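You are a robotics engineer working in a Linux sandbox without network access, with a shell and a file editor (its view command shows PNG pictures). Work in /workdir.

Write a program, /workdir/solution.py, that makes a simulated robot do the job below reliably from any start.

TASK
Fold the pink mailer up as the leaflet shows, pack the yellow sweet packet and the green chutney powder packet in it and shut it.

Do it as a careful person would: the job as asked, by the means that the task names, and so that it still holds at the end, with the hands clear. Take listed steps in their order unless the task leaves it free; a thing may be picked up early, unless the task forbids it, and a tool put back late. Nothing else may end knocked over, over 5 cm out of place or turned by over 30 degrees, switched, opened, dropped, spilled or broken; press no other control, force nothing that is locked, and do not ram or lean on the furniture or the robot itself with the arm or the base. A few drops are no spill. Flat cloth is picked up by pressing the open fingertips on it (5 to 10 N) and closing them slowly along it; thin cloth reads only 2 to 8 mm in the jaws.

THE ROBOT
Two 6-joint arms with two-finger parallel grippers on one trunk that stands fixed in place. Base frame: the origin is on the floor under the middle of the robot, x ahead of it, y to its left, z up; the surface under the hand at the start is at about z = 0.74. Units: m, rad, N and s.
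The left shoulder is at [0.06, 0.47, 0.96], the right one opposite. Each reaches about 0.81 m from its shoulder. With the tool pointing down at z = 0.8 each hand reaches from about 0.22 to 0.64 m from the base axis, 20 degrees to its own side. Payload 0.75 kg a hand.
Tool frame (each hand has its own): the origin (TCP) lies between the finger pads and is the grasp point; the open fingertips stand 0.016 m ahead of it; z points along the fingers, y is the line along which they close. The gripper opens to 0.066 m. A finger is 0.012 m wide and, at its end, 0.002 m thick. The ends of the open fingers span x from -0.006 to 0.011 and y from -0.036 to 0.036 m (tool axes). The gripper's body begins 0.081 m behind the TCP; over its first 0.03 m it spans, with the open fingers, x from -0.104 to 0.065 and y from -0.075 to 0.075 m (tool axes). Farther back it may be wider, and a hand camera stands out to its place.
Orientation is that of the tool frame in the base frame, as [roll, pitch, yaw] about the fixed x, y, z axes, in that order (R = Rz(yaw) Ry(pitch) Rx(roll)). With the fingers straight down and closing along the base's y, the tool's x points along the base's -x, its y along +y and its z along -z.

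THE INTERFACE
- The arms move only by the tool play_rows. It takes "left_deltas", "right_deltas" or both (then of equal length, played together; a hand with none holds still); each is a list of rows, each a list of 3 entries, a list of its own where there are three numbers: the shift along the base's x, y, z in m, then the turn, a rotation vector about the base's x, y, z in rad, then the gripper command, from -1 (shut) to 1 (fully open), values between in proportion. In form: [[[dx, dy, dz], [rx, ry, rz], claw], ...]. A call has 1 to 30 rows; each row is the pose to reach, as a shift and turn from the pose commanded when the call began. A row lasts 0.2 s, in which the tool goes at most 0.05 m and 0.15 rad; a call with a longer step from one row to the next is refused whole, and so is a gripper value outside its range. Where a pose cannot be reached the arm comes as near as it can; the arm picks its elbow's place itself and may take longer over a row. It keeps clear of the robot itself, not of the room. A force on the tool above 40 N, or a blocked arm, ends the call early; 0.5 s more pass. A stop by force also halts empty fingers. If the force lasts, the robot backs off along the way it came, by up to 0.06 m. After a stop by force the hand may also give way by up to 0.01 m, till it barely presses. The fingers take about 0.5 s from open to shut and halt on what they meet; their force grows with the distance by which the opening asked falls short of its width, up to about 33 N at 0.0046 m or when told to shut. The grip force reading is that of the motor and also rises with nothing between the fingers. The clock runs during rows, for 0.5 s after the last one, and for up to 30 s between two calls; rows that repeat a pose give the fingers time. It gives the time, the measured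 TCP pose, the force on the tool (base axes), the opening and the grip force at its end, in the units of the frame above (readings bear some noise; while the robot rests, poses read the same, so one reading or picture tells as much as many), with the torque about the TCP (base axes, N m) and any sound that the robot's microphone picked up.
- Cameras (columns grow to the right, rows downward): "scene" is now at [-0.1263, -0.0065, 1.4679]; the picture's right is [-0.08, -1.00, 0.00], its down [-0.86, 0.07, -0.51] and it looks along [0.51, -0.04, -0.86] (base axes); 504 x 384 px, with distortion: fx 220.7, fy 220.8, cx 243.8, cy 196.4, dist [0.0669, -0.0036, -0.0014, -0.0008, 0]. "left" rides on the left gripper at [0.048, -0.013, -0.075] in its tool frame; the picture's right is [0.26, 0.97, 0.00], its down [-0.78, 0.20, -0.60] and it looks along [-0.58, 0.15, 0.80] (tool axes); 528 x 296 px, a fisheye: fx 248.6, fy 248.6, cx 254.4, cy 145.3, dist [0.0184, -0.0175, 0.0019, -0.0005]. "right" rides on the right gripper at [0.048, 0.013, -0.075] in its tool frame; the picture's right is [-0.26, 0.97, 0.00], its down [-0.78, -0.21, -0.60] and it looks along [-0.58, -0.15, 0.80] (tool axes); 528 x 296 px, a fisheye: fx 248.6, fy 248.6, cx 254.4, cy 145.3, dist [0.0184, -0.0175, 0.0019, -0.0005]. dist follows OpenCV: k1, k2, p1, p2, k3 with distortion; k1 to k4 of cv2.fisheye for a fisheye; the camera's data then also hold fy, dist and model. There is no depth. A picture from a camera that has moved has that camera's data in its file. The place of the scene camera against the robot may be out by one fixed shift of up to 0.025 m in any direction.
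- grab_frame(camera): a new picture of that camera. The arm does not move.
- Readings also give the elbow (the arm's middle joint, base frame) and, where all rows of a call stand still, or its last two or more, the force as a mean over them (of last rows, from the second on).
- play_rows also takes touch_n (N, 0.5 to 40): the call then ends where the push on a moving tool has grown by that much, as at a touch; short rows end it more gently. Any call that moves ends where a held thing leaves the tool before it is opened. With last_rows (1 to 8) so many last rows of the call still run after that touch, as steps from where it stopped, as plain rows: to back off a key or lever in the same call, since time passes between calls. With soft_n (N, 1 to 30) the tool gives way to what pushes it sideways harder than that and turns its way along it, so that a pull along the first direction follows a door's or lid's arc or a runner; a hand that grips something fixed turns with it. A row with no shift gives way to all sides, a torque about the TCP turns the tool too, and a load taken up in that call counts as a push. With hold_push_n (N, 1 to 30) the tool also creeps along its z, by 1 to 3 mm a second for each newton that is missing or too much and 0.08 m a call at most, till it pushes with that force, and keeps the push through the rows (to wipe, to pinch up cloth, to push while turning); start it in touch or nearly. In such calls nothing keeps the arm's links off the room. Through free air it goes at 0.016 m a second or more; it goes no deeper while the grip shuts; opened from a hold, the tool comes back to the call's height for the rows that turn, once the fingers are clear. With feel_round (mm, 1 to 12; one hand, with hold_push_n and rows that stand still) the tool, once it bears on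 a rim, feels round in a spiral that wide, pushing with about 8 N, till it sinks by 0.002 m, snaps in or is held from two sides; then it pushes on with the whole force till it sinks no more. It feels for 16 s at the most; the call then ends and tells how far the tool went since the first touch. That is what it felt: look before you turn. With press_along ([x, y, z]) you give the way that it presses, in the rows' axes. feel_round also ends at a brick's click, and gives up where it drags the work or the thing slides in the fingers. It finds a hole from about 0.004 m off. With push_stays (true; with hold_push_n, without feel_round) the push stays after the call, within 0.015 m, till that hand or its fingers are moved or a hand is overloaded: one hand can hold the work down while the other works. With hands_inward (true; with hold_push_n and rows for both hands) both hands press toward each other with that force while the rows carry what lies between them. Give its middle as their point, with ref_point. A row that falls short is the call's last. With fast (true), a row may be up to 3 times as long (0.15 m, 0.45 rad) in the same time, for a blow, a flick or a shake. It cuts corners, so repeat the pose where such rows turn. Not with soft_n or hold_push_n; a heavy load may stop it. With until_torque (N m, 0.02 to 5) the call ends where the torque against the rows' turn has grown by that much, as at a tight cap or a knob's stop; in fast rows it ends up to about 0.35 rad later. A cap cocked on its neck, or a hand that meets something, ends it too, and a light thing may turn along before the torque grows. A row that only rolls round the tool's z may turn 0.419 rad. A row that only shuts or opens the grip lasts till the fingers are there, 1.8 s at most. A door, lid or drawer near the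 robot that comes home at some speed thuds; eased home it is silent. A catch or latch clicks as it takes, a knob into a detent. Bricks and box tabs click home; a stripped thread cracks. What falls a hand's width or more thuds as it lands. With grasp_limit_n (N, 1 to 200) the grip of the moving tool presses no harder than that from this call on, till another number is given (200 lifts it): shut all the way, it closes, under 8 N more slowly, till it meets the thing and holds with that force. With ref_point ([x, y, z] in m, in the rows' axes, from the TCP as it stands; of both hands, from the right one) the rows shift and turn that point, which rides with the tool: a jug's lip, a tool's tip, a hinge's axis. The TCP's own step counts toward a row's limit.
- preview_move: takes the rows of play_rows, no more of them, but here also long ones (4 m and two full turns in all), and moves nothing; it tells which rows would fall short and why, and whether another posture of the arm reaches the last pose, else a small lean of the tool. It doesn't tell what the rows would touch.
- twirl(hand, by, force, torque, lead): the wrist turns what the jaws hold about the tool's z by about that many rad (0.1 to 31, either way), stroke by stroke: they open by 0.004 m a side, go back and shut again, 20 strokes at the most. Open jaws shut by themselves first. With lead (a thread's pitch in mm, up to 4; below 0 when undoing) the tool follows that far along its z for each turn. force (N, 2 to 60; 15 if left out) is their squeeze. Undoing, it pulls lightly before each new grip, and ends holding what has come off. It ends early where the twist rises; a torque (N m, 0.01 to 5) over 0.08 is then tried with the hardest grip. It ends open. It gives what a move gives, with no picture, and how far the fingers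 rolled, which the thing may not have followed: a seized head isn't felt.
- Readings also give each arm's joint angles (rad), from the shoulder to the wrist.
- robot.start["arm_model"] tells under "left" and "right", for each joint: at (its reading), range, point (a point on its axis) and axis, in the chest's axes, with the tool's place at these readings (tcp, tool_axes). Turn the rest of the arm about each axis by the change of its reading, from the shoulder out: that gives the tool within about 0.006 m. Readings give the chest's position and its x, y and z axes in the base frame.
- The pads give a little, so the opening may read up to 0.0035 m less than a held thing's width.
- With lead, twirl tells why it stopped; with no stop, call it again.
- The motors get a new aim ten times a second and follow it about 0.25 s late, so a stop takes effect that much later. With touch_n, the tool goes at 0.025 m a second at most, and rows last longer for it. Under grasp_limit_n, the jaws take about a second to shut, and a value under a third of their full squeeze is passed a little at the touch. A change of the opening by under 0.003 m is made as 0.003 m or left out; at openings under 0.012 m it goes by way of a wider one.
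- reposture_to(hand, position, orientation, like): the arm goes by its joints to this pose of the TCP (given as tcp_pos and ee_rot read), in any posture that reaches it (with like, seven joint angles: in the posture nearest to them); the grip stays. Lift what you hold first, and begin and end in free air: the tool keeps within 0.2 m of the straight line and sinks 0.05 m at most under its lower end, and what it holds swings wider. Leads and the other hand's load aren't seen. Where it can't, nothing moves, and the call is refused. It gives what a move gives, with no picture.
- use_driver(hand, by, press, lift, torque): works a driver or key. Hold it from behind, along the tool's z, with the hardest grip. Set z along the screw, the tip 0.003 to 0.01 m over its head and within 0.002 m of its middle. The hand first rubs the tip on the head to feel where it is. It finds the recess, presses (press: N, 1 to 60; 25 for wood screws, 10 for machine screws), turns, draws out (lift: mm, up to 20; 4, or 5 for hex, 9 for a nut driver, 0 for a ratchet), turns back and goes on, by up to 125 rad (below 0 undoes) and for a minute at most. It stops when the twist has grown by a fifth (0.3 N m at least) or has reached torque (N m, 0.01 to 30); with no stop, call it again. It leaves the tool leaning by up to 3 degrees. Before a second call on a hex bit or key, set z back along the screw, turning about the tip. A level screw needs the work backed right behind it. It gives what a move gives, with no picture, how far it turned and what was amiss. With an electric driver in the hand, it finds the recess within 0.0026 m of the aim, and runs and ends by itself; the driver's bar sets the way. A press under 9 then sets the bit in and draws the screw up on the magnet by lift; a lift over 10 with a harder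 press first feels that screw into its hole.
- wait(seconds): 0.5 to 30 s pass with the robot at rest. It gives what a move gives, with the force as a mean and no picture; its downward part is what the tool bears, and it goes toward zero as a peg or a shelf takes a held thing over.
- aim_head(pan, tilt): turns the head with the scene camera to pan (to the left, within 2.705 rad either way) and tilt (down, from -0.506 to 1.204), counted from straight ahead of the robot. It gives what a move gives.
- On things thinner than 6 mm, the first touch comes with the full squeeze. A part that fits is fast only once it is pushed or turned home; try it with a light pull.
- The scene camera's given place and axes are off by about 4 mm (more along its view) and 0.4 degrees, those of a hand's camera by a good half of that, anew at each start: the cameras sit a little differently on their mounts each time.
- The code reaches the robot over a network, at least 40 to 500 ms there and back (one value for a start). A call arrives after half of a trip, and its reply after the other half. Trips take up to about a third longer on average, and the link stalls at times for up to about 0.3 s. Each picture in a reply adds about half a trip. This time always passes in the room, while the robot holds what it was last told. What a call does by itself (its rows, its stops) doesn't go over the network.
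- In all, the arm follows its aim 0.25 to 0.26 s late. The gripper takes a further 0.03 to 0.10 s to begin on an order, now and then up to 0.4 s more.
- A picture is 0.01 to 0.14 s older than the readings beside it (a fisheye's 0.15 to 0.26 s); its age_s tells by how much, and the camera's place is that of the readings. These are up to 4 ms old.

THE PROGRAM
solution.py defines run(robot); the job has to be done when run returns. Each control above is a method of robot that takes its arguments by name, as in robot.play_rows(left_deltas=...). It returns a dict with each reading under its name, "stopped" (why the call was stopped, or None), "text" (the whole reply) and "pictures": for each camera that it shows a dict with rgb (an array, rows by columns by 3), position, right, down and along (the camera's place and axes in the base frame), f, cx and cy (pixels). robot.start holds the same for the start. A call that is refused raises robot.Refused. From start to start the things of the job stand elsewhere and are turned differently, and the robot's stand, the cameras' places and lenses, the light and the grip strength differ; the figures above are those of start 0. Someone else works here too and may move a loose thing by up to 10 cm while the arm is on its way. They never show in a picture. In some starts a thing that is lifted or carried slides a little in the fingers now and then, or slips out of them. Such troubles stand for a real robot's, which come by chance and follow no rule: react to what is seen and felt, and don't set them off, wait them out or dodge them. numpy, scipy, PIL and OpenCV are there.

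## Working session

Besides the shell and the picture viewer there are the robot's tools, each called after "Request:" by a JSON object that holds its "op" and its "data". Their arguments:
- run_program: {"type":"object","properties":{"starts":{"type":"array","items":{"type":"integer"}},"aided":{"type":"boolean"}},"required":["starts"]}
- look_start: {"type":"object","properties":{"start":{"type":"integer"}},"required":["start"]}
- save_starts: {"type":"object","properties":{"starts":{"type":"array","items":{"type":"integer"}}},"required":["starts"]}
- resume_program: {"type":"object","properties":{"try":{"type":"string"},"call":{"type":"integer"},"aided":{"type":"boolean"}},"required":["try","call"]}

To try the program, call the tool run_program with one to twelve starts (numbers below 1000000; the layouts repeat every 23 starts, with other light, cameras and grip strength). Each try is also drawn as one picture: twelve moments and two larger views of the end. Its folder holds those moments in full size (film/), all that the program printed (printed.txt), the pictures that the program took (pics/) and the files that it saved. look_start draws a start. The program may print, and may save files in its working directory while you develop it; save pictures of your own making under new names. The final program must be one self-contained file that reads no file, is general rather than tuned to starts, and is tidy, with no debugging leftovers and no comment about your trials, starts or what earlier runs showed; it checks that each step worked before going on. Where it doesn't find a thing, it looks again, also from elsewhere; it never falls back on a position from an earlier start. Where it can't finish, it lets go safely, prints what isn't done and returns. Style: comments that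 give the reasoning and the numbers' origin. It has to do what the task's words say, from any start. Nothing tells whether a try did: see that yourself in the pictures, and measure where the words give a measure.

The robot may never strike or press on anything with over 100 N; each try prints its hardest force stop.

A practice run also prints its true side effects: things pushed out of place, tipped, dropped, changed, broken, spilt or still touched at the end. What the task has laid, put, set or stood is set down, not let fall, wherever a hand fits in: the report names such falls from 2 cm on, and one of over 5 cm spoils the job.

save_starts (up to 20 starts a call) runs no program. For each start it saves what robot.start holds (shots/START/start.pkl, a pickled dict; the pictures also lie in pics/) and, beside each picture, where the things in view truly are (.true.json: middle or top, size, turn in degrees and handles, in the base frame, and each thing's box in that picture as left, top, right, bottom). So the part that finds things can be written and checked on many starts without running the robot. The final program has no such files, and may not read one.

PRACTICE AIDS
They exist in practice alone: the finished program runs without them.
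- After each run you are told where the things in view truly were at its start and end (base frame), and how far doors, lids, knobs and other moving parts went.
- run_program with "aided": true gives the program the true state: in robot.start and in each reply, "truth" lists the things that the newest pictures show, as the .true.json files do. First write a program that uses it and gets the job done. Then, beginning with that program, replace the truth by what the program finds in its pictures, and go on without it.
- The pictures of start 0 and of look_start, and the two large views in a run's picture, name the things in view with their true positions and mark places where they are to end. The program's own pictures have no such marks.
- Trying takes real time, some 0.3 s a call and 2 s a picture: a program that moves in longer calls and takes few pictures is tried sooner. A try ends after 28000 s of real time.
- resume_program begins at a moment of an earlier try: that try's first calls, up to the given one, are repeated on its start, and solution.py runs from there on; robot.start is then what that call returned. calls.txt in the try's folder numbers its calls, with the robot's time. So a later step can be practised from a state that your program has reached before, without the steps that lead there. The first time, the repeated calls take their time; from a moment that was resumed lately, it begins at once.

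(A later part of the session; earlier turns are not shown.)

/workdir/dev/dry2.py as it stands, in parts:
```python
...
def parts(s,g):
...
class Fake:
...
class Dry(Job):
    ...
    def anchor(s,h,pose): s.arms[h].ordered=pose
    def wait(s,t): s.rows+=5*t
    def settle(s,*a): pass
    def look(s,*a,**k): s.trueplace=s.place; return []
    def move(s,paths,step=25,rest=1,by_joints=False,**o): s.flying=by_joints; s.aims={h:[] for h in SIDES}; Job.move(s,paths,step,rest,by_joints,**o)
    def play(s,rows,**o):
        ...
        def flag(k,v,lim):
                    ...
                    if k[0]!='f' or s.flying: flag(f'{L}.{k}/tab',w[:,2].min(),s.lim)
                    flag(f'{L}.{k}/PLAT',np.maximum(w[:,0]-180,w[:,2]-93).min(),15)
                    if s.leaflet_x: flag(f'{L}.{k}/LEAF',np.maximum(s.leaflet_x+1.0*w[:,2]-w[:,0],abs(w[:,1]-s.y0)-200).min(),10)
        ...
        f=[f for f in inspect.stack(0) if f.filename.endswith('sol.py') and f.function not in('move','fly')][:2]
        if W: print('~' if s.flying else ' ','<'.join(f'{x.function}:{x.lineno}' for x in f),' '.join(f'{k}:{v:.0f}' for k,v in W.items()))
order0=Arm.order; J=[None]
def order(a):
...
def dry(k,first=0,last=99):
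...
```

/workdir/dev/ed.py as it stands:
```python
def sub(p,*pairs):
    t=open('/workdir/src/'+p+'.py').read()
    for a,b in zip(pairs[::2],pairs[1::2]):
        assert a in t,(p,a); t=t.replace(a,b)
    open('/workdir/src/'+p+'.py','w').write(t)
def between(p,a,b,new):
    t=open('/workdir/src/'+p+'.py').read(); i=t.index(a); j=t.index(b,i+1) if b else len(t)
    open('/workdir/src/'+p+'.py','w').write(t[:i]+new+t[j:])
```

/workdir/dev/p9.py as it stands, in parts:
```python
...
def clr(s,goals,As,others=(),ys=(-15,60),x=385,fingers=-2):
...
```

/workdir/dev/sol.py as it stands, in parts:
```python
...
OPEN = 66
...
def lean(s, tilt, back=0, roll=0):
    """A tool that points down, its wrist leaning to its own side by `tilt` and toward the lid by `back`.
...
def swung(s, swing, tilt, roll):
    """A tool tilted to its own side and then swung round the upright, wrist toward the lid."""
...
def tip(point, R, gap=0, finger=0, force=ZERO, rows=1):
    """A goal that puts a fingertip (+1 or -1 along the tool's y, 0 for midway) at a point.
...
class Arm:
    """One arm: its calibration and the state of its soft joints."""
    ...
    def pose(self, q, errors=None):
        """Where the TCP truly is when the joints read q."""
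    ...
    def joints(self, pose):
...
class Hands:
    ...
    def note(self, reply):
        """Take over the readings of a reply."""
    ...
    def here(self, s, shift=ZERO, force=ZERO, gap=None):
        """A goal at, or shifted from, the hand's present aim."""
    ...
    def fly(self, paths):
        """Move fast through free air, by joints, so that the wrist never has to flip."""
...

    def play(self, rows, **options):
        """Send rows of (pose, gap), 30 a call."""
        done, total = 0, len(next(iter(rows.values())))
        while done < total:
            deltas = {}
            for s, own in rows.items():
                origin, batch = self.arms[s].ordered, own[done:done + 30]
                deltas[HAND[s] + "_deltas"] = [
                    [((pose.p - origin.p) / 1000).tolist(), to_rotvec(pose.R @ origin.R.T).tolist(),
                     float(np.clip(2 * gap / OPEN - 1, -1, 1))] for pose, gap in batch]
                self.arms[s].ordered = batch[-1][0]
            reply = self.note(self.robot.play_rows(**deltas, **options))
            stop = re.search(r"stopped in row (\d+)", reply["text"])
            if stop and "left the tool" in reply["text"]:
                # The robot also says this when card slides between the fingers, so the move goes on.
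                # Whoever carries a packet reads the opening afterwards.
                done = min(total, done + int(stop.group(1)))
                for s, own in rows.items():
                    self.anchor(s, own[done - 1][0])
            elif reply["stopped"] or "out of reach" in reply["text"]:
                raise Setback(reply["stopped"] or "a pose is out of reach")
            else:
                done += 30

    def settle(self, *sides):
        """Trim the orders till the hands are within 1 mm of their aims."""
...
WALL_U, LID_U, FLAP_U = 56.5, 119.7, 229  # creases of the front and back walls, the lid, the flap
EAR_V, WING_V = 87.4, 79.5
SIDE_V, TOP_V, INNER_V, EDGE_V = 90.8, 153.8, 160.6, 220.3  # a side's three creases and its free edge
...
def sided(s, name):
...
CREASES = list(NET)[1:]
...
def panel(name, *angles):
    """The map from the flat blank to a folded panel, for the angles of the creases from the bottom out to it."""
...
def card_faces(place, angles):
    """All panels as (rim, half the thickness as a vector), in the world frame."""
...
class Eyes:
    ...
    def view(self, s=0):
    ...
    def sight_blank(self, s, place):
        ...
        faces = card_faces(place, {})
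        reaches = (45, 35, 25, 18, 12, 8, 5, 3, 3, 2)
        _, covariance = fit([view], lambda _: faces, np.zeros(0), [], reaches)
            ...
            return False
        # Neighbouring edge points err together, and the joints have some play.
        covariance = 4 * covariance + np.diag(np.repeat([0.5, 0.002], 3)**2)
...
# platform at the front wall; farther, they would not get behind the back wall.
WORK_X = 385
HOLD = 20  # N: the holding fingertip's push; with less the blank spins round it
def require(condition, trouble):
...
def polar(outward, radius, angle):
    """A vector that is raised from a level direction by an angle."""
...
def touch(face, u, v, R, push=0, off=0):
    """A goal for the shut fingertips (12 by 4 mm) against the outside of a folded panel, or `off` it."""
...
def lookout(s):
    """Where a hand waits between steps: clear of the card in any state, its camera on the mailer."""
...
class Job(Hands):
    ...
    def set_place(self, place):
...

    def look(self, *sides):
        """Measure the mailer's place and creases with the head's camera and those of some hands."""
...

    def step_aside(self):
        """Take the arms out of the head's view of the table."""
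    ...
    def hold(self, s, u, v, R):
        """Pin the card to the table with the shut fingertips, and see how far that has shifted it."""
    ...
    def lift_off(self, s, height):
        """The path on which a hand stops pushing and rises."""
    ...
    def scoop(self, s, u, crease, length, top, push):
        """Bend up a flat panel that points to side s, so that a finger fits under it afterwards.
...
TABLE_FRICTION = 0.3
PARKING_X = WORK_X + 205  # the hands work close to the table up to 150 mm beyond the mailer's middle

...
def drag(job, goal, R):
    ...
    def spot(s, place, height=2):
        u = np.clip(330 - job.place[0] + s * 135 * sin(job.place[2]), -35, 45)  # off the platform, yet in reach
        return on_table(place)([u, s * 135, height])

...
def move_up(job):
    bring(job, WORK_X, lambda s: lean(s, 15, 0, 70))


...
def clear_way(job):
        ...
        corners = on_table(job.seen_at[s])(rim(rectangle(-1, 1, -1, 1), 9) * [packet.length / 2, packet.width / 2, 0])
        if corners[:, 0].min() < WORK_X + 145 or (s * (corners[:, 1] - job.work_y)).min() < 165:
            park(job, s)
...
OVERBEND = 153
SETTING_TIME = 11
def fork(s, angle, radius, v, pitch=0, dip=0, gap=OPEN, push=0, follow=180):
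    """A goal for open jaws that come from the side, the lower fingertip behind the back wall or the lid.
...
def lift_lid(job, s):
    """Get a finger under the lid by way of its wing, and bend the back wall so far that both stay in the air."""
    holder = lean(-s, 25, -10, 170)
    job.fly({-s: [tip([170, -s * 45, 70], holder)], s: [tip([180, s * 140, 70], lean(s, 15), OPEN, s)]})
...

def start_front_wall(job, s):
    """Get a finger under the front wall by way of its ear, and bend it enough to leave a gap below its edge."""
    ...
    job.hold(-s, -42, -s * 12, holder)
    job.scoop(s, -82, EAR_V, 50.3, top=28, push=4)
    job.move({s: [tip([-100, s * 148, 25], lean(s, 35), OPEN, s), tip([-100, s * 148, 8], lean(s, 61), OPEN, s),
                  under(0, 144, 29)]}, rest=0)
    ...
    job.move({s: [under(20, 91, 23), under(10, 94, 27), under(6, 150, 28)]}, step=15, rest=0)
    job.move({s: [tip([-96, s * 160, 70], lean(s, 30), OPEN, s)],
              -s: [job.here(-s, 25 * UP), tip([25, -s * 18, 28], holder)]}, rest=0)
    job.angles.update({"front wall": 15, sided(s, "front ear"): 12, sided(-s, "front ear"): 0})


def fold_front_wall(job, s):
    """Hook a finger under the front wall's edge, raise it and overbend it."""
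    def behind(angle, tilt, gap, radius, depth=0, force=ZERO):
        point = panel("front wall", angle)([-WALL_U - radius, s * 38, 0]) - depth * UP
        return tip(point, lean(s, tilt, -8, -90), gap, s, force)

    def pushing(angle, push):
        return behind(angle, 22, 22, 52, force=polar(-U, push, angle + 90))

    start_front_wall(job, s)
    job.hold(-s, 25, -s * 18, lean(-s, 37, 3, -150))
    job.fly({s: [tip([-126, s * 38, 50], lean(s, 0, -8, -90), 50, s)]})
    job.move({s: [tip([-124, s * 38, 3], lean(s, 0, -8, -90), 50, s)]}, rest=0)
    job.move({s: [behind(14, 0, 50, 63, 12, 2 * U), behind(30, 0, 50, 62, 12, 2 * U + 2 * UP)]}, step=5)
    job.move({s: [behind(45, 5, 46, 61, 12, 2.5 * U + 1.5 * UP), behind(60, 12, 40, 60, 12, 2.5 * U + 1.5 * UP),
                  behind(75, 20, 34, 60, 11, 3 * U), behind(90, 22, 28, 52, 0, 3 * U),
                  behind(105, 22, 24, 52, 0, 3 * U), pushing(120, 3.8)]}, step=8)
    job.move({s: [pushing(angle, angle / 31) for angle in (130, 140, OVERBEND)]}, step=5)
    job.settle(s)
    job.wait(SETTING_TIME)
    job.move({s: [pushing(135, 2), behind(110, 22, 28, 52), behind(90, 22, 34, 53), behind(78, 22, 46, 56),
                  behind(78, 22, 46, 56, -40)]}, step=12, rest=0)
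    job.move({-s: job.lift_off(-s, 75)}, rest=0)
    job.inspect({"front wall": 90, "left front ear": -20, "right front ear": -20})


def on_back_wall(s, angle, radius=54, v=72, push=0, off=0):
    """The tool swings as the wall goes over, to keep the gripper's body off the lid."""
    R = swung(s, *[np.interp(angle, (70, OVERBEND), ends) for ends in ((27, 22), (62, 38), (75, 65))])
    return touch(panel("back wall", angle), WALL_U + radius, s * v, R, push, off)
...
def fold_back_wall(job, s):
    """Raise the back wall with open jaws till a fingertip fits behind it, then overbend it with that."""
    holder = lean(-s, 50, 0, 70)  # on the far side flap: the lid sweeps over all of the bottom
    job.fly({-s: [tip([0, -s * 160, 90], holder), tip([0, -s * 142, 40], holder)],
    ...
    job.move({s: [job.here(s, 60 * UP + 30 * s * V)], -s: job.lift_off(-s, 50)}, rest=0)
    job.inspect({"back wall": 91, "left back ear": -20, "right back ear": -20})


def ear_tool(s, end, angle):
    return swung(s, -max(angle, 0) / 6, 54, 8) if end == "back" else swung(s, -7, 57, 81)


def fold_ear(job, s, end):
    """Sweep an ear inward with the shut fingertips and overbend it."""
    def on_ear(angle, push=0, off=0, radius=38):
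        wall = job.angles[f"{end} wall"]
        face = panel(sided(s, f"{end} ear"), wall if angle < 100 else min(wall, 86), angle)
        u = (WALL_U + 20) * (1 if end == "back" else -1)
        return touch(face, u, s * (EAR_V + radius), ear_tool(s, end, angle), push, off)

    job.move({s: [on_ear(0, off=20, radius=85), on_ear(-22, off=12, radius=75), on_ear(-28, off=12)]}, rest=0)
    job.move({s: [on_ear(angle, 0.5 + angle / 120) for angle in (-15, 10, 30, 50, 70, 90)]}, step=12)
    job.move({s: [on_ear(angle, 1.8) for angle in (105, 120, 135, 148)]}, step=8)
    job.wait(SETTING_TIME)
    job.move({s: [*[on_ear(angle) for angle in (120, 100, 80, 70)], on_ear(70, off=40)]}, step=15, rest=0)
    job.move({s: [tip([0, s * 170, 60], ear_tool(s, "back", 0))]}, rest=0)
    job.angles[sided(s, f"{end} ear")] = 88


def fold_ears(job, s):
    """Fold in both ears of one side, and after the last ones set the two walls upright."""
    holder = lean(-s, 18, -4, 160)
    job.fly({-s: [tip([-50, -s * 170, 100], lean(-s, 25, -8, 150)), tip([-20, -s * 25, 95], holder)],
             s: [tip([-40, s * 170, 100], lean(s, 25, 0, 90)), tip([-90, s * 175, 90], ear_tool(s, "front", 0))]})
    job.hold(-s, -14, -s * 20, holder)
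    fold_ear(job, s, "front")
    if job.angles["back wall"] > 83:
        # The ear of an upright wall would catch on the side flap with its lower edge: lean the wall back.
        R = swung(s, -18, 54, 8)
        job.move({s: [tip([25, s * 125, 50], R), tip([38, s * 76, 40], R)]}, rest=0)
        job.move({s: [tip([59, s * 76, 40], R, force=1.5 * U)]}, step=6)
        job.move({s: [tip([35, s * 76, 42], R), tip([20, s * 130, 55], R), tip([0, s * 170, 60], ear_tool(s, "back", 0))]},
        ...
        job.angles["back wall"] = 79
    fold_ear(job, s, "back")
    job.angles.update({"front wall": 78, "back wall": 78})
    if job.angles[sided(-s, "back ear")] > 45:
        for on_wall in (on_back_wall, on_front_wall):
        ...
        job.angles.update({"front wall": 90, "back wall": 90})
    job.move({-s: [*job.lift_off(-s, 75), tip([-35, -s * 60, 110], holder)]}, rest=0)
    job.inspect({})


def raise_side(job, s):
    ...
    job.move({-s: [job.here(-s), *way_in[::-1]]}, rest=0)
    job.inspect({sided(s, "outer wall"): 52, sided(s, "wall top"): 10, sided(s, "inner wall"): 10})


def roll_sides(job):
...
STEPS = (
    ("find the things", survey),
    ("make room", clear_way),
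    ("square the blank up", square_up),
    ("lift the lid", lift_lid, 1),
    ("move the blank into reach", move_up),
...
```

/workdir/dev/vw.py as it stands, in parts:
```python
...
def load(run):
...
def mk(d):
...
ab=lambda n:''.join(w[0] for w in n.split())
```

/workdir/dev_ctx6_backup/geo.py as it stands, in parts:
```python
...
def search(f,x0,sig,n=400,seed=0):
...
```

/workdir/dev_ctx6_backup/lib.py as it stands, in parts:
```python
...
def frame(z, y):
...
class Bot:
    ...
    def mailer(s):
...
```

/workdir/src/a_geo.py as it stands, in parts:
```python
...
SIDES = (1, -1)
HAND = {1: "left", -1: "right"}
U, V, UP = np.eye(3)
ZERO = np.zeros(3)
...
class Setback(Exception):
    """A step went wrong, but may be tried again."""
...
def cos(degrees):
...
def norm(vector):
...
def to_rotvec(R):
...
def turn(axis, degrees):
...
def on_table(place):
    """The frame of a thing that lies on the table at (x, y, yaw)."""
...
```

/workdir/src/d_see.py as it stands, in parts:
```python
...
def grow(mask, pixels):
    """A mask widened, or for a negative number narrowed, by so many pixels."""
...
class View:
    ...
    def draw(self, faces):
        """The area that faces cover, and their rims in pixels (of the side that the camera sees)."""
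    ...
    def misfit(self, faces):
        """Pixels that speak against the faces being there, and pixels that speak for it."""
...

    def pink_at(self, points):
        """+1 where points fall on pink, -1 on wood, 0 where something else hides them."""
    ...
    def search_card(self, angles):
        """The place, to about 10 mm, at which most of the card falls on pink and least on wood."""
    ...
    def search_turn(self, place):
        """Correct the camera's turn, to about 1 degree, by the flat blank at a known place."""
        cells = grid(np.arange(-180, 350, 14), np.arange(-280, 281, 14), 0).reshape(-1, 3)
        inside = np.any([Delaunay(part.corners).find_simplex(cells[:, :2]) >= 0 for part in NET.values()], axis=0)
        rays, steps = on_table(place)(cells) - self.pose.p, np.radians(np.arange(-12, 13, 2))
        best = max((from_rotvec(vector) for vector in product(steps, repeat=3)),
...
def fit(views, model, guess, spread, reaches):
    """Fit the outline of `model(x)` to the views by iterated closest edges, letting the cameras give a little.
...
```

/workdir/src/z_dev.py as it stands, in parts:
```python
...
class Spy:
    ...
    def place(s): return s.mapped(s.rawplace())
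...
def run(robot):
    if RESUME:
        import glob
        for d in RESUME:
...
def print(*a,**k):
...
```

```bash
cd /workdir && sed -n 60,100p dev/dry2.py; cat dev/geo.py | sed -n '/def hand/,/^def /p' | head -24; python3 - <<'E'
import pickle
s=pickle.load(open('/workdir/shots/0/start.pkl','rb'))
for j in s['arm_model']['left']['joints'] if isinstance(s['arm_model']['left'],dict) and 'joints' in s['arm_model']['left'] else []: print(j['range'])
E
```

```text
class HV:
    def __init__(s,h): s.h=h
    masks={c:np.ones((9,9),bool) for c in('yellow','green')}
    def project(s,P): return np.ones(P.shape[:-1]+(2,))
    def find_packet(s,p,*a): return J[0].seen_at[s.h],1
Eyes.view=lambda e,s=0: HV(s) if s else view0(e)
def dry(k,first=0,last=99):
    job=J[0]=Dry(Fake(k)); job.y0=np.load('/workdir/dev/poses.npy')[k%23][1]*1000
    for i,(name,step,*a) in enumerate(STEPS[:last+1]):
        job.on=i>=first; job.stepname=step.__name__; r=job.rows
        try: step(job,*a)
        except Setback as e: print('SETBACK',e)
        if i==0: job.leaflet_x=max(job.leaflet_x,596,job.place[0]+285); print('==',k,job.place.round(),job.work_y,job.leaflet_x,[p[1] for p in job.parking.values()])
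        if job.on and len(sys.argv)>4: print('--',name,int((job.rows-r)/5),'s')
    return job
if __name__=='__main__':
    for k in eval(sys.argv[1]): dry(k,int(sys.argv[2]),int(sys.argv[3]))
def hand(h,g):
    H={}
    for s,n in ((1,'f+'),(-1,'f-')):
        H[n]=np.array([[x*sx+1,s*(g/2+y),z] for z,x,ys in ((16,6,(0,2)),(-25,20,(4,20)),(-45,29,(6,24)),(-55,26,(7,25)),(-81,22,(7,25))) for y in ys for sx in (1,-1)])
    H['rail']=box((-25,20),(-75,75),(-105,-81)); y=-13*SIDE[h]; H['cam']=box((20,64),(y-10,y+10),(-97,-74))
    H['mot']=box((-40,22),(-25,25),(-165,-105)); H['d405']=np.array([[x,y,z] for x,z in ((-104,-97),(-66,-112),(-114,-122),(-78,-139),(-40,-134),(-40,-118)) for y in (-24,24)],float)
    H['wr']=box((-35,35),(-35,35),(-228,-165)); return H
def solids(h,p,R,g,M):
```

```bash
cd /workdir && cat > dev/t2.py <<'E'
from vw import *
import time
def fitc(views,place,A):
    names=[n for n in A]; model=lambda x:card_faces(x[:3],dict(zip(names,x[3:])))
    x,_=fit(views,model,np.r_[place,[A[n] for n in names]],[15,15,5]+[8]*len(names),(25,18,12,8,5,3,3)); return x[:3],dict(zip(names,x[3:]))
def scan(views,place,A,names):
    cost=lambda A:sum(v.misfit(card_faces(place,A))[0] for v in views); c0=cost(A); o=[]
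    for n in names:
        c,a=min((cost({**A,n:a}),a) for a in range(-30 if 'ear' in n else 0,100,15))
        if c0-c>30: o.append(f'{ab(n)}{A.get(n,0):.0f}>{a}:{c0-c}')
    return f'{c0} '+' '.join(o)
for run in sys.argv[1:]:
    D=load(run); G=[D[i:i+3] for i in range(len(D)-2) if [d['s'] for d in D[i:i+3]]==[1,-1,0] and D[i]['step']>=2 and 'sight' not in D[i]['at']]
    for g0,g in zip(G,G[1:]):
        if g[0]['step']<3: continue
        V_=[mk(d) for d in g]; t=time.time(); p,A=fitc(V_,g[0]['place'],g[0]['angles']); a=scan(V_,p,A,CREASES); t=time.time()-t
        ch=[n for n in A if abs(g[0]['angles'][n]-g0[0]['angles'].get(n,0))>25]
        V_=[mk(d) for d in g0]; p,A=fitc(V_,g0[0]['true'][0],g[0]['angles']); print(run[-2:],g[0]['step'],'ok:',a,'|| undone:',ch and scan(V_,p,A,ch),(p-g0[0]['true'][0]).round(),f'{t:.0f}s')
E
cd dev && python3 t2.py 055_start7 055_start10 055_start2
```

```text
t7 3 ok: 286  || undone: 11147 bw46>0:10094 [ 0. -0.  0.] 1s
t7 4 ok: 304  || undone: [] [ 0. -1. -0.] 2s
t7 5 ok: 358 f1>30:50 || undone: 5499 fw82>0:4766 [-1. -0. -0.] 2s
t7 6 ok: 68  || undone: 10980 bw90>30:9276 [-1. -0. -0.] 2s
t7 7 ok: 352  || undone: 1326 lbe89>-30:919 lfe89>-30:349 [-0. -1. -0.] 1s
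t7 8 ok: 10  || undone: 2744 rbe97>-30:1927 rfe95>-30:465 [ 0. -0. -0.] 2s
t7 9 ok: 26  || undone: 7894 row70>0:7876 [ 1.  1. -0.] 2s
t7 10 ok: 380  || undone: 6948 low70>0:6903 [ 1. -0. -0.] 2s
t7 11 ok: 5  || undone: 4525 row92>60:270 rwt92>0:208 low91>45:229 [ 0. -0. -0.] 2s
t7 12 ok: 441  || undone: [] [ 1. -0. -1.] 2s
t7 13 ok: 293  || undone: [] [ 1.  0. -0.] 1s
t7 14 ok: 219  || undone: 3189 f53>0:2899 [ 1.  0. -1.] 1s
t7 15 ok: 5  || undone: 9546 l87>0:6554 [ 0. -0. -0.] 2s
10 3 ok: 659  || undone: 12518 bw49>0:11223 [-1.  1. -0.] 2s
10 4 ok: 381  || undone: [] [ 0. -0. -0.] 2s
10 5 ok: 496  || undone: 7704 fw91>0:7188 [-0. -0. -0.] 2s
10 6 ok: 564  || undone: 11071 bw90>30:9237 [-0. -0. -0.] 2s
t2 3 ok: 403  || undone: 12385 bw47>0:11662 [-1. -0. -0.] 1s
t2 4 ok: 1143  || undone: [] [ 1. -0. -0.] 1s
t2 5 ok: 1402  || undone: 8837 fw92>0:7554 [-1.  0.  0.] 2s
t2 6 ok: 430  || undone: 10911 bw88>30:8864 [-0.  0.  0.] 2s
t2 7 ok: 133  || undone: 3206 lbe88>-30:1098 lfe90>-15:1059 [ 1.  0. -0.] 1s
t2 8 ok: 362  || undone: 2988 rbe98>-30:1942 rfe87>-15:855 [1. 1. 0.] 1s
t2 9 ok: 244  || undone: 7577 row67>0:7170 [1. 0. 0.] 1s
t2 10 ok: 147  || undone: 7998 low65>0:7570 [ 1. -1.  0.] 1s
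```

```bash
cd /workdir && python3 - <<'E'
import sys; sys.path.insert(0,'dev')
from ed import *
sub('d_see','np.arange(-12, 13, 2))','np.arange(-15, 16, 2.5))','to about 1 degree, by','roughly, by')
between('e_eyes','        reaches = (45','        # Neighbouring','''        expected = view.pose
        for widely in (False, True):
            if widely:
                view.pose = expected
                view.search_turn(place)
            _, covariance = fit([view], lambda _: faces, np.zeros(0), [], (45, 35, 25, 18, 12, 8, 5, 3, 3, 2))
            against, agreeing = view.misfit(faces)
            if against < 0.04 * agreeing:
                break
        else:
            return False
''')
between('f_job','    def look(self','    def step_aside','''    def refine(self, views):
        """Fit the mailer's place and creases to some views."""
        names = list(self.angles)

        def model(x):
            return card_faces(x[:3], dict(zip(names, x[3:])))

        guess = np.r_[self.place, list(self.angles.values())]
        x, _ = fit(views, model, guess, [15, 15, 5] + [8] * len(names), (25, 18, 12, 8, 5, 3, 3))
        self.set_place(x[:3])
        self.angles = dict(zip(names, x[3:]))

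    def recheck_creases(self, views):
        """Try each crease at all angles, in case it is not even near the one expected."""
        def cost(change):
            faces = card_faces(self.place, self.angles | change)
            return sum(view.misfit(faces)[0] for view in views)

        for _ in range(4):
            # The smallest panel, an ear, accounts for 350 px or more; noise for 50 at most.
            enough = cost({}) - 150
            changes = [{name: angle} for name in CREASES for angle in range(-30 if "ear" in name else 0, 91, 15)]
            best = min(changes, key=cost) if enough > 0 else {}
            if cost(best) > enough:
                return
            self.angles.update(best)
            self.refine(views)

    def look(self, *sides):
        """Measure the mailer with the head's camera and those of some hands."""
        views = [self.eyes.view(s) for s in (*sides, 0)]
        head = views[-1]
        self.refine(views)
        if head.share_on_wood(card_faces(self.place, self.angles)) > 0.05:
            # Either a panel is not as expected, or somebody has moved the whole mailer.
            before = self.place
            self.set_place(head.search_card(self.angles))
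            self.refine(views)
            require(len(sides) == 2 or norm(self.place - before) < 8, "the mailer has been moved")
        if len(sides) == 2:
            self.recheck_creases(views)
        return views

    def inspect(self, expected):
        """Take both hands to their lookouts and measure the mailer, given the angles that a step should leave."""
        self.angles.update(expected)
        self.fly({s: [lookout(s)] for s in SIDES})
        self.wait(0.5)  # the fisheyes' pictures lag
        return self.look(*SIDES)

    def angle(self, name, s=0):
        return self.angles.get(sided(s, name) if s else name, 0)

''')
sub('d_see','''    def pink_at(self''','''    def share_on_wood(self, faces):
        area = grow(self.draw(faces)[0], -1)
        return (area & self.masks["wood"]).sum() / (1 + (area & self.lit).sum())

    def pink_at(self''')
between('i_body','def ear_tool','def fold_ears','''def ear_tool(s, end, angle):
    """The tool swings a little as it goes, to keep its body off the platform and off the lid."""
    if end == "back":
        return swung(s, np.interp(angle, (-30, 150), (5, -25)), 54, 8)
    return swung(s, np.interp(angle, (-30, 60), (8, -7)), 57, 81)


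def fold_ear(job, s, end):
    """Get the shut fingertips behind an ear, which the wall's folding has bent back, sweep it in and overbend it."""
    name, wall, outward = sided(s, f"{end} ear"), job.angle(f"{end} wall"), U if end == "back" else -U

    def on_ear(angle, push=0, off=0):
        face = panel(name, wall if angle < 100 else min(wall, 86), angle)
        return touch(face, (WALL_U + 20) * outward[0], s * (EAR_V + 38), ear_tool(s, end, angle), push, off)

    start = min(job.angle(name), 20)
    edge = panel(name, wall, start)((WALL_U + 24) * outward + s * 138 * V)
    R = ear_tool(s, end, start)
    behind = edge + (13 + 4 * abs(R[0, 0])) * outward  # the fingers are wider than they are thick
    job.move({s: [tip(behind + s * 30 * V + 15 * UP, R), tip(behind + s * 15 * V, R)]})
    job.move({s: [tip(behind - s * 9 * V, R), on_ear(start, off=4),
                  *[on_ear(angle, 0.5 + angle / 120) for angle in np.linspace(start + 15, 90, 6)]]}, step=10)
    # In front, the fingers' taper bends the ear farther than their tips go.
    job.move({s: [on_ear(angle, 1.8) for angle in (105, 120, 135, 156 if end == "back" else 148)]}, step=8)
    job.wait(SETTING_TIME)
    job.move({s: [*[on_ear(angle) for angle in (120, 100, 80, 70)], on_ear(70, off=40)]}, step=15, rest=0)
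    job.move({s: [tip([0, s * 170, 60], ear_tool(s, "back", 0))]}, rest=0)
    job.angles[name] = 88


''')
sub('z_dev','    if RESUME:\n',"    if RESUME and robot.start['t']>10:\n")
E
./mk2 && python3 - <<'E'
t=open('/workdir/dev/dry2.py').read()
t=t.replace("flag(f'{L}.{k}/PLAT',np.maximum(w[:,0]-180,w[:,2]-93).min(),15)","w2=rows[h][i][0](pts); flag(f'{L}.{k}/PLAT',np.maximum(w2[:,0]-180,w2[:,2]-93).min(),15)")
t=t.replace("""        if W: print('~' if s.flying else ' ','<'.join(f'{x.function}:{x.lineno}' for x in f),' '.join(f'{k}:{v:.0f}' for k,v in W.items()))""","""        key=('~' if s.flying else ' ')+'<'.join(f'{x.function}:{x.lineno-x.frame.f_code.co_firstlineno}' for x in f)
        for k,v in W.items(): OUT.setdefault(key,{}).setdefault(k,[]).append((v,TAG[0]))""")
t=t.replace("order0=Arm.order;","OUT={}; TAG=['']\norder0=Arm.order;")
t=t[:t.index('def dry(')]+'''def dry(k,first=0,last=99,at=None):
    job=J[0]=Dry(Fake(k)); job.y0=np.load('/workdir/dev/poses.npy')[k%23][1]*1000; job.setbacks=0
    for i,(name,step,*a) in enumerate(STEPS[:last+1]):
        job.on=i>=first; job.stepname=step.__name__; r=job.rows
        if at and job.on: job.set_place(at); job.on=False; job.inspect({}); job.on=True
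        try: step(job,*a)
        except Setback as e: print('SETBACK',e)
        if i==0: job.leaflet_x=max(job.leaflet_x,596,job.place[0]+285); at or print('==',k,job.place.round(),job.work_y,job.leaflet_x,[p[1] for p in job.parking.values()])
    return job
def report():
    for key,W in OUT.items(): print(key,' '.join(f'{k}:{min(v)[0]:.0f}[{"".join(dict.fromkeys(t for _,t in sorted(v)))}]' for k,v in W.items()))
if __name__=='__main__':
    for n,k in enumerate(eval(sys.argv[1])):
        TAG[0]='abcdefghijklmnopqrstuvwxyz'[n]
        dry(k,int(sys.argv[2]),int(sys.argv[3])) if isinstance(k,int) else dry(3,int(sys.argv[2]),int(sys.argv[3]),k)
    report()
'''
open('/workdir/dev/dry2.py','w').write(t)
E
time python3 dev/dry2.py "[(285,0,0),(300,0,3),(340,60,-3)]" 3 3; python3 dev/dry2.py "range(23)" 0 0 | awk '{printf "%s %s %s | ", $2,$3,$(NF-2)}'
```

```text
 hold:3<lift_lid:9 R.d405/PLAT:6[ab]
 lift_lid:17 R.d405/PLAT:10[ab]
0 [268. 608.0 | 1 [347. 668.0 | 2 [327. 611.8325579874734 | 3 [329. 648.0 | 4 [354. 639.3002199842438 | 5 [302. 596 | 6 [297. 620.0 | 7 [ 660.7766582944051 | 8 [353. 637.9677961011405 | 9 [240. 596 | 10 [351. 651.6 | 11 [293. 620.0 | 12 [299. 596 | 13 [281. 604.0 | 14 [242. 596 | 15 [318. 652.0 | 16 [360. 644.7276339595112 | 17 [363. 680.0 | 18 [285. 612.0 | 19 [314. 676.0 | 20 [334. 627.2 | 21 [311. 600.0 | 22 [364. 720.0 | R.elbow:-0[k]  ~step_aside:3<survey:2 R.elbow:-0[k] | 
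real	0m7.124s
user	0m6.815s
sys	0m0.434s
```

```bash
cd /workdir && sleep 5; time python3 dev/dry2.py "[(377,0,0),(377,58,3),(377,58,-3),(395,0,3),(395,58,-3)]" 5 10 | cut -c1-260
```

```text
 fold_front_wall:12 R.rail/PLAT:10[cab]
 raise_side:15 R.f+/OTHER:14[cdabe] L.f-/OTHER:14[adebc]
 fold_ears:19 R.q2:-1[b]
real	0m25.717s
user	0m24.877s
sys	0m0.582s
```

```bash
cd /workdir && sed -i "s/w2\[:,2\]-93).min(),15)/w2[:,2]-93).min(),25)/" dev/dry2.py && (python3 dev/dry2.py "[(382,0,0),(382,58,3),(402,0,3),(402,58,-3),(402,-15,-3)]" 5 15 | cut -c1-200 &
cat > dev/p10.py <<'E'
from p9 import *
s=1; res=[]
As=[{'back wall':a,'left wing':12} for a in (55,88)]; O=[fork(s,55,92,62,18,10),fork(s,88,88,66,22,10)]
for u in (-15,-5):
  for tilt in (15,22,30,38):
    for back in (-6,0,6):
        for roll in (115,130,145,160):
            g=tip([u,-s*20,2],lean(-s,tilt,back,roll)); a=Arm(-s); F=on_table([287,0,0]); a.aim=a.joints(F@g.pose); a.force=-20*UP; a.heading=np.array([0,1,0,0,0,0]); P=a.order()(np.vstack([p for p,_ in parts(-s,0).values()]))
            c=clr(-s,[g,g],As,O,x=340,ys=(0,60),fingers=-20); pl=np.maximum(P[:,0]-180,P[:,2]-93).min(); res.append((round(min(c[0]+12,pl)),round(pl),c,u,tilt,back,roll))
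for r in sorted(res)[-6:]: print(r)
E
cd dev; python3 p10.py; wait)
```

```text
(14, 14, (np.float64(4.5612371020371825), 'cam/right wing'), -15, 22, 6, 160)
(14, 21, (np.float64(2.3273375407536605), 'rail/lid'), -15, 15, 6, 145)
(14, 22, (np.float64(2.4866240729086826), 'rail/lid'), -15, 22, 6, 145)
(15, 20, (np.float64(2.776672837793086), 'rail/lid'), -15, 30, 6, 145)
(16, 16, (np.float64(3.7549250852629257), 'rail/lid'), -15, 38, 0, 130)
(17, 17, (np.float64(4.734458501959736), 'cam/lid'), -15, 15, 6, 160)
 fold_front_wall:12 R.rail/PLAT:16[ab]
 fold_front_wall:13 R.rail/PLAT:24[a]
 raise_side:15 R.f+/OTHER:14[dabce] L.f-/OTHER:14[abced]
 enter_wings:6<shut_lid:1 R.rail/OTHER:5[acebd] L.rail/OTHER:4[eacbd]
 enter_wings:7<shut_lid:1 L.rail/OTHER:4[bdeac] R.rail/OTHER:5[bdace]
 tuck_flap:20<shut_lid:2 R.rail/OTHER:11[bdace] L.rail/OTHER:11[acbde]
 tuck_flap:22<shut_lid:2 R.rail/OTHER:12[acebd] R.cam/PLAT:23[bdeac]
 tuck_flap:26<shut_lid:2 L.d405/OTHER:-1[ebdac] L.cam/PLAT:17[bdace]
~tuck_flap:27<shut_lid:2 L.f+/lw:2[acebd]
 fold_ears:19 R.q2:-4[b]
 roll:1<roll_sides:27 L.sing:-1[b]
 roll:1<roll_sides:28 L.sing:-3[bd]
 fold_back_wall:6 L.q2:-3[e]
 fold_back_wall:12 L.q2:-8[e] L.elbow:-6[e]
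 fold_back_wall:13 L.q2:-2[e]
```

```bash
cd /workdir && python3 - <<'E'
import sys; sys.path.insert(0,'dev')
from ed import *
between('b_arm','    def play(self','    def settle','''    def play(self, rows, **options):
        """Send rows of (pose, gap), 30 a call."""
        while any(rows.values()):
            deltas, origins = {}, {s: self.arms[s].ordered for s in rows}
            for s, own in rows.items():
                deltas[HAND[s] + "_deltas"] = [
                    [((pose.p - origins[s].p) / 1000).tolist(), to_rotvec(pose.R @ origins[s].R.T).tolist(),
                     float(np.clip(2 * gap / OPEN - 1, -1, 1))] for pose, gap in own[:30]]
                self.arms[s].ordered = own[:30][-1][0]
            reply = self.note(self.robot.play_rows(**deltas, **options))
            slid = re.search(r"stopped in row (\\d+).*left the tool", reply["text"])
            short = re.search(r"out of reach.*?row (\\d+).*?short by ([\\d.]+) m", reply["text"])
            done = 30
            if slid or (short and float(short[2]) < 0.015):
                # Card that slides between the fingers also counts as having left the tool, and a near miss
                # of a soft order only costs some force. So the move goes on with the next row.
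                done = int((slid or short)[1])
                for s, own in rows.items():
                    reached = own[:done if slid else done - 1]
                    self.anchor(s, reached[-1][0] if reached else origins[s])
            elif reply["stopped"] or "out of reach" in reply["text"]:
                raise Setback(reply["stopped"] or "a pose is out of reach")
            rows = {s: own[done:] for s, own in rows.items()}

''')
sub('f_job','WORK_X = 385','WORK_X = 390')
sub('g_setup','WORK_X + 205','WORK_X + 200','-35, 45)','-15, 45)','s * 135 * sin','s * 140 * sin','[u, s * 135, height]','[u, s * 140, height]','lean(s, 15, 0, 70))\n','''lean(s, 25, 0, 90))


def keep_in_reach(job):
    """Each fold shifts the mailer a little; bring it back before that adds up."""
    if (abs(job.place - [WORK_X, job.work_y, 0]) > [11, 20, 4.5]).any():
        move_up(job)
''')
sub('h_packets','WORK_X + 145','WORK_X + 140')
between('i_body','    holder = lean(-s, 25, -10, 170)','def start_front_wall','''    if job.angle("wing", s) + job.angle("back wall") < 7:
        holder = lean(-s, 25, -10, 170)
        job.fly({-s: [tip([170, -s * 45, 70], holder)], s: [tip([180, s * 140, 70], lean(s, 15), OPEN, s)]})
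        job.hold(-s, 170, -s * 45, holder)
        job.scoop(s, 180, WING_V, 53.3, top=34, push=4.5)
    holder = lean(-s, 15, 4, 150)
    job.move({s: [tip([178, s * 145, 25], lean(s, 35), OPEN, s), tip([178, s * 145, 8], lean(s, 61), OPEN, s)],
              -s: [job.here(-s, 25 * UP), tip([-15, -s * 20, 30], holder)]}, rest=0)
    job.hold(-s, -15, -s * 20, holder)
    job.move({s: [fork(s, *at) for at in ((0, 121, 140, 0, 29), (0, 121, 112, 0, 29), (8, 121, 105, 0, 24),
                                          (16, 119, 92, 0, 17), (24, 114, 75, 5, 12))]}, step=8)
    raising = [fork(s, *at, 10) for at in ((36, 104, 62, 12), (55, 92, 62, 18), (72, 88, 66, 22), (85, 88, 66, 22))]
    job.move({s: raising}, step=12)
    job.wait(7)
    job.move({s: [*raising[-2::-1], fork(s, 36, 125, 165, 18, 10)]}, step=20)
    job.move({-s: job.lift_off(-s, 50)}, rest=0)
    job.inspect({"back wall": 43, "lid": 0, "flap": 0, sided(s, "wing"): 12, sided(-s, "wing"): 0,
                 "left back ear": 0, "right back ear": 0})
    require(job.angle("back wall") > 30, "the lid has not stayed up")


''')
sub('i_body','''    job.scoop(s, -82, EAR_V, 50.3, top=28, push=4)
''','''    if job.angle("front ear", s) + job.angle("front wall") < 7:
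        job.scoop(s, -82, EAR_V, 50.3, top=28, push=4)
''','''    job.move({s: [tip([-96, s * 160, 70], lean(s, 30), OPEN, s)],
              -s: [job.here(-s, 25 * UP), tip([25, -s * 18, 28], holder)]}, rest=0)
''','''    job.move({s: [tip([-96, s * 160, 70], lean(s, 30), OPEN, s)], -s: [job.here(-s, 25 * UP)]}, rest=0)
''')
between('i_body','def fold_front_wall','def on_back_wall','''def fold_front_wall(job, s):
    """Hook a finger under the front wall's edge, raise it and overbend it."""
    def behind(angle, push=0, shift=ZERO):
        """Up to 75 degrees the edge rides on the finger's face; beyond, the fingertip pushes on the wall."""
        tilt, gap = np.interp(angle, (37, 80), (0, 22)), np.interp(angle, (33, 110), (50, 22))
        radius, depth = np.interp(angle, (14, 75, 90), (63, 60, 52)), np.interp(angle, (75, 90), (12, 0))
        point = panel("front wall", angle)([-WALL_U - radius, s * 38, 0]) - depth * UP
        return tip(point + shift, lean(s, tilt, -8, -90), gap, s, polar(-U, push, 90 + max(angle, 50)))

    if job.angle("front wall") < 10:
        start_front_wall(job, s)
    start, holder = min(job.angle("front wall"), 75), lean(-s, 37, 3, -150)
    job.fly({-s: [tip([25, -s * 18, 28], holder)]})
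    job.hold(-s, 25, -s * 18, holder)
    job.fly({s: [behind(start, 0, [-9, 0, 46])]})
    job.move({s: [behind(start, 0, [-7, 0, -1])]}, rest=0)
    job.move({s: [behind(start, 1), behind(start + 15, 2.8)]}, step=5)
    job.move({s: [behind(angle, max(3, angle / 31)) for angle in np.arange(start + 30, 126, 15)]}, step=8)
    job.move({s: [behind(angle, angle / 31) for angle in (130, 140, OVERBEND)]}, step=5)
    job.settle(s)
    job.wait(SETTING_TIME)
    job.move({s: [behind(135, 2), behind(110), behind(90), behind(90, 0, -12 * U), behind(90, 0, [-12, 0, 42])]},
             step=12, rest=0)
    job.move({-s: job.lift_off(-s, 75)}, rest=0)
    job.inspect({"front wall": 90, "left front ear": -30, "right front ear": -30})
    require(job.angle("front wall") > 72, "the front wall has not stayed up")


''')
sub('i_body','''    job.inspect({"back wall": 91, "left back ear": -20, "right back ear": -20})
''','''    job.inspect({"back wall": 91, "left back ear": -25, "right back ear": -25})
    require(job.angle("back wall") > 72, "the back wall has not stayed up")
''','''    holder = lean(-s, 50, 0, 70)  # on''','''    keep_in_reach(job)
    holder = lean(-s, 50, 0, 70)  # on''','''    holder = lean(-s, 18, -4, 160)
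''','''    keep_in_reach(job)
    holder = lean(-s, 18, -4, 160)
''','''tip([-35, -s * 60, 110], holder)]}, rest=0)
    job.inspect({})
''','''tip([-35, -s * 60, 110], holder)]}, rest=0)
    job.inspect({})
    require(min(job.angle("front ear", s), job.angle("back ear", s)) > 60, "an ear has not stayed in")
''','''    fold_ear(job, s, "front")
    if job.angles["back wall"] > 83:''','''    if job.angle("front ear", s) <= 60:
        fold_ear(job, s, "front")
    if job.angle("back ear", s) <= 60 and job.angle("back wall") > 83:''','''    fold_ear(job, s, "back")
''','''    if job.angle("back ear", s) <= 60:
        fold_ear(job, s, "back")
''','job.angles[sided(-s, "back ear")] > 45','job.angle("back ear", -s) > 60','''sided(s, "inner wall"): 10})
''','''sided(s, "inner wall"): 10})
    require(job.angle("outer wall", s) > 35, "the side has not stayed up")
''')
E
cat > src/zz.py <<'E'
LAST=10; RESUME=['055']
def roll_x(job):
    def tool(s, tilt): return turn(U, -s * tilt) @ lean(s, 0, np.interp(tilt, (12, 33), (-25, 0)))
    def rolling(s, outer, top, inner, radius, tilt, push=0, off=0):
        face = panel(sided(s, "inner wall"), outer, top, inner)
        point = face([4, s * (INNER_V + radius), -off])
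        gap = OPEN if top + inner < 100 else min(OPEN, (93 - s * point[1]) / cos(tilt))
        return tip(point, tool(s, tilt), gap, -s, push * face.R[:, 2])
    def roll(*stages): job.move({s: [rolling(s, *stage) for stage in stages] for s in SIDES}, step=6)
    def inner(s, v, w, push, gap=30, rows=1): return tip([4, s * v, w], tool(s, 3), gap, -s, force=push*(s*V-0.6*UP), rows=rows)
    job.fly({s: [rolling(s, 48, 5, 10, 100, 45, off=45)] for s in SIDES})
    job.move({s: [rolling(s, 48, 5, 10, 25, 50, off=14)] for s in SIDES}, rest=0)
    roll((52, 8, 15, 20, 50), (70, 10, 20, 14, 50, 0.5), (85, 10, 22, 9, 50, 1), (91, 15, 25, 7, 50, 2))
    roll((91, 35, 28, 7, 48, 5), (91, 55, 30, 8, 46, 6))
    roll((91, 75, 30, 9, 44, 8), (91, 95, 30, 11, 42, 9))
    job.wait(3)
    roll((91, 105, 30, 13, 40, 8))
    job.wait(8)
    roll((91, 96, 32, 28, 34, 3), (90, 92, 42, 40, 22, 2.5))
    roll((90, 90, 55, 45, 12, 2), (90, 88, 68, 47, 6, 2))
    for v,w in ((72,20),(76,18),(79,16),(81,14),(83,12),(85,10)): job.move({s:[inner(s,v,w,2.5,rows=5)] for s in SIDES}); log('   ',{ab(k):a for k,a in job.robot.angles().items() if ab(k)[1:] in('ow','wt','iw')})
    for v,w,p in ((84,9,2),(83,8,1.5),(82,7,1),(80,7,0.5),(77,7,0)): job.move({s:[inner(s,v,w,p,rows=5)] for s in SIDES}); log('   ',{ab(k):a for k,a in job.robot.angles().items() if ab(k)[1:] in('ow','wt','iw')})
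    raise Setback('end')
run0=run
def run(robot):
    global STEPS,LAST
    if robot.start['t']>10: LAST=99; STEPS=STEPS[:11]+(('roll',roll_x),)
    run0(robot)
E
./mk2 z_dev zz; (python3 dev/dry2.py "[0,2,5,7,8,10,16,17,22]" 2 4 | grep -v == | cut -c1-200 & python3 dev/dry2.py "[(382,0,0)]" 5 8; wait)
```

```text
 fold_front_wall:15 R.rail/PLAT:16[a]
 fold_front_wall:16 R.rail/PLAT:21[a]
 hold:3<lift_lid:10 R.d405/PLAT:16[bac]
 lift_lid:17 R.d405/PLAT:20[bac]
```

Request:
{"op": "resume_program", "data": {"try": "055_start2", "call": 290, "aided": true}}

```text
start 2: the program ran to its end; ended at 736 s after 21 calls; force stops 0; side effects: sweet box right inner is still touched; sweet box left inner is still touched; picture: runs/056_start2/film.png
truly, at the start (base frame, m): pink mailer middle [0.318, 0.007, 0.741], turned -122.0 degrees; yellow sweet packet middle [0.423, 0.277, 0.751], turned 49.0 degrees; pink mailer inside top [0.321, 0.005, 0.743], turned -122.0 degrees; green chutney powder packet middle [0.418, -0.259, 0.749], turned 66.0 degrees; pink mailer left front ear middle [0.304, 0.148, 0.741], turned to -0.0 degrees (shut 90.0, open 0.0); pink mailer left outer wall middle [0.383, 0.111, 0.741], turned to -0.0 degrees (shut 90.0, open 0.0); pink mailer left wall top middle [0.401, 0.141, 0.741], turned to 0.0 degrees (shut 90.0, open 0.0); pink mailer right outer wall middle [0.253, -0.097, 0.741], turned to -0.0 degrees (shut 90.0, open 0.0); pink mailer left inner wall middle [0.419, 0.17, 0.741], turned to 0.0 degrees (shut 90.0, open 0.0); pink mailer right wall top middle [0.235, -0.127, 0.741], turned to 0.0 degrees (shut 90.0, open 0.0); pink mailer right back ear middle [0.332, -0.134, 0.741], turned to 0.0 degrees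 (shut 90.0, open 0.0); pink mailer front wall middle [0.244, 0.053, 0.741], turned to 0.0 degrees (shut 90.0, open 0.0); pink mailer right inner wall middle [0.217, -0.156, 0.741], turned to 0.0 degrees (shut 90.0, open 0.0); pink mailer right front ear middle [0.185, -0.043, 0.741], turned to -0.0 degrees (shut 90.0, open 0.0); pink mailer left back ear middle [0.451, 0.057, 0.741], turned to 0.0 degrees (shut 90.0, open 0.0); pink mailer back wall middle [0.393, -0.039, 0.741], turned to -0.0 degrees (shut 90.0, open 0.0)
truly, at the end (base frame, m): pink mailer middle [0.386, 0.0, 0.741], turned -89.0 degrees; yellow sweet packet middle [0.582, 0.31, 0.751], turned -180.0 degrees; pink mailer inside top [0.39, 0.0, 0.743], turned -89.0 degrees; green chutney powder packet middle [0.586, -0.265, 0.749], turned -180.0 degrees; pink mailer right outer wall middle [0.388, -0.091, 0.773], turned to 89.4 degrees (shut 90.0, open 0.0); pink mailer left outer wall middle [0.385, 0.091, 0.773], turned to 89.5 degrees (shut 90.0, open 0.0); pink mailer right inner wall middle [0.388, -0.081, 0.776], turned to 100.5 degrees (shut 90.0, open 0.0); pink mailer left inner wall middle [0.385, 0.082, 0.776], turned to 103.2 degrees (shut 90.0, open 0.0); pink mailer left front ear middle [0.352, 0.087, 0.772], turned to 89.5 degrees (shut 90.0, open 0.0); pink mailer right front ear middle [0.355, -0.088, 0.772], turned to 89.5 degrees (shut 90.0, open 0.0); pink mailer right back ear middle [0.423, -0.087, 0.775], turned to 89.4 degrees (shut 90.0, open 0.0); pink mailer right wall top middle [0.388, -0.088, 0.806], turned to 72.5 degrees (shut 90.0, open 0.0); pink mailer left wall top middle [0.385, 0.088, 0.806], turned to 71.1 degrees (shut 90.0, open 0.0); pink mailer left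 back ear middle [0.42, 0.089, 0.775], turned to 89.4 degrees (shut 90.0, open 0.0); pink mailer front wall middle [0.329, -0.001, 0.773], turned to 88.4 degrees (shut 90.0, open 0.0); pink mailer back wall middle [0.447, 0.001, 0.773], turned to 82.5 degrees (shut 90.0, open 0.0)
truly, parts that move: pink mailer left front ear turns from 90 (shut) to 0 (open) degrees: -0 at the start, -44.4 to 154.7 on the way, 89.5 at the end; pink mailer left outer wall turns from 90 (shut) to 0 (open) degrees: -0 at the start, -0 to 90.5 on the way, 89.5 at the end; pink mailer left wall top turns from 90 (shut) to 0 (open) degrees: 0 at the start, 0 to 78.8 on the way, 71.1 at the end; pink mailer right outer wall turns from 90 (shut) to 0 (open) degrees: -0 at the start, -2 to 90.5 on the way, 89.4 at the end; pink mailer left inner wall turns from 90 (shut) to 0 (open) degrees: 0 at the start, 0 to 103.2 on the way, 103.2 at the end; pink mailer right wall top turns from 90 (shut) to 0 (open) degrees: 0 at the start, 0 to 78.6 on the way, 72.5 at the end; pink mailer right back ear turns from 90 (shut) to 0 (open) degrees: 0 at the start, -53.9 to 141.6 on the way, 89.4 at the end; pink mailer front wall turns from 90 (shut) to 0 (open) degrees: 0 at the start, 0 to 151.1 on the way, 88.4 at the end
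FAILED 11 roll end
```

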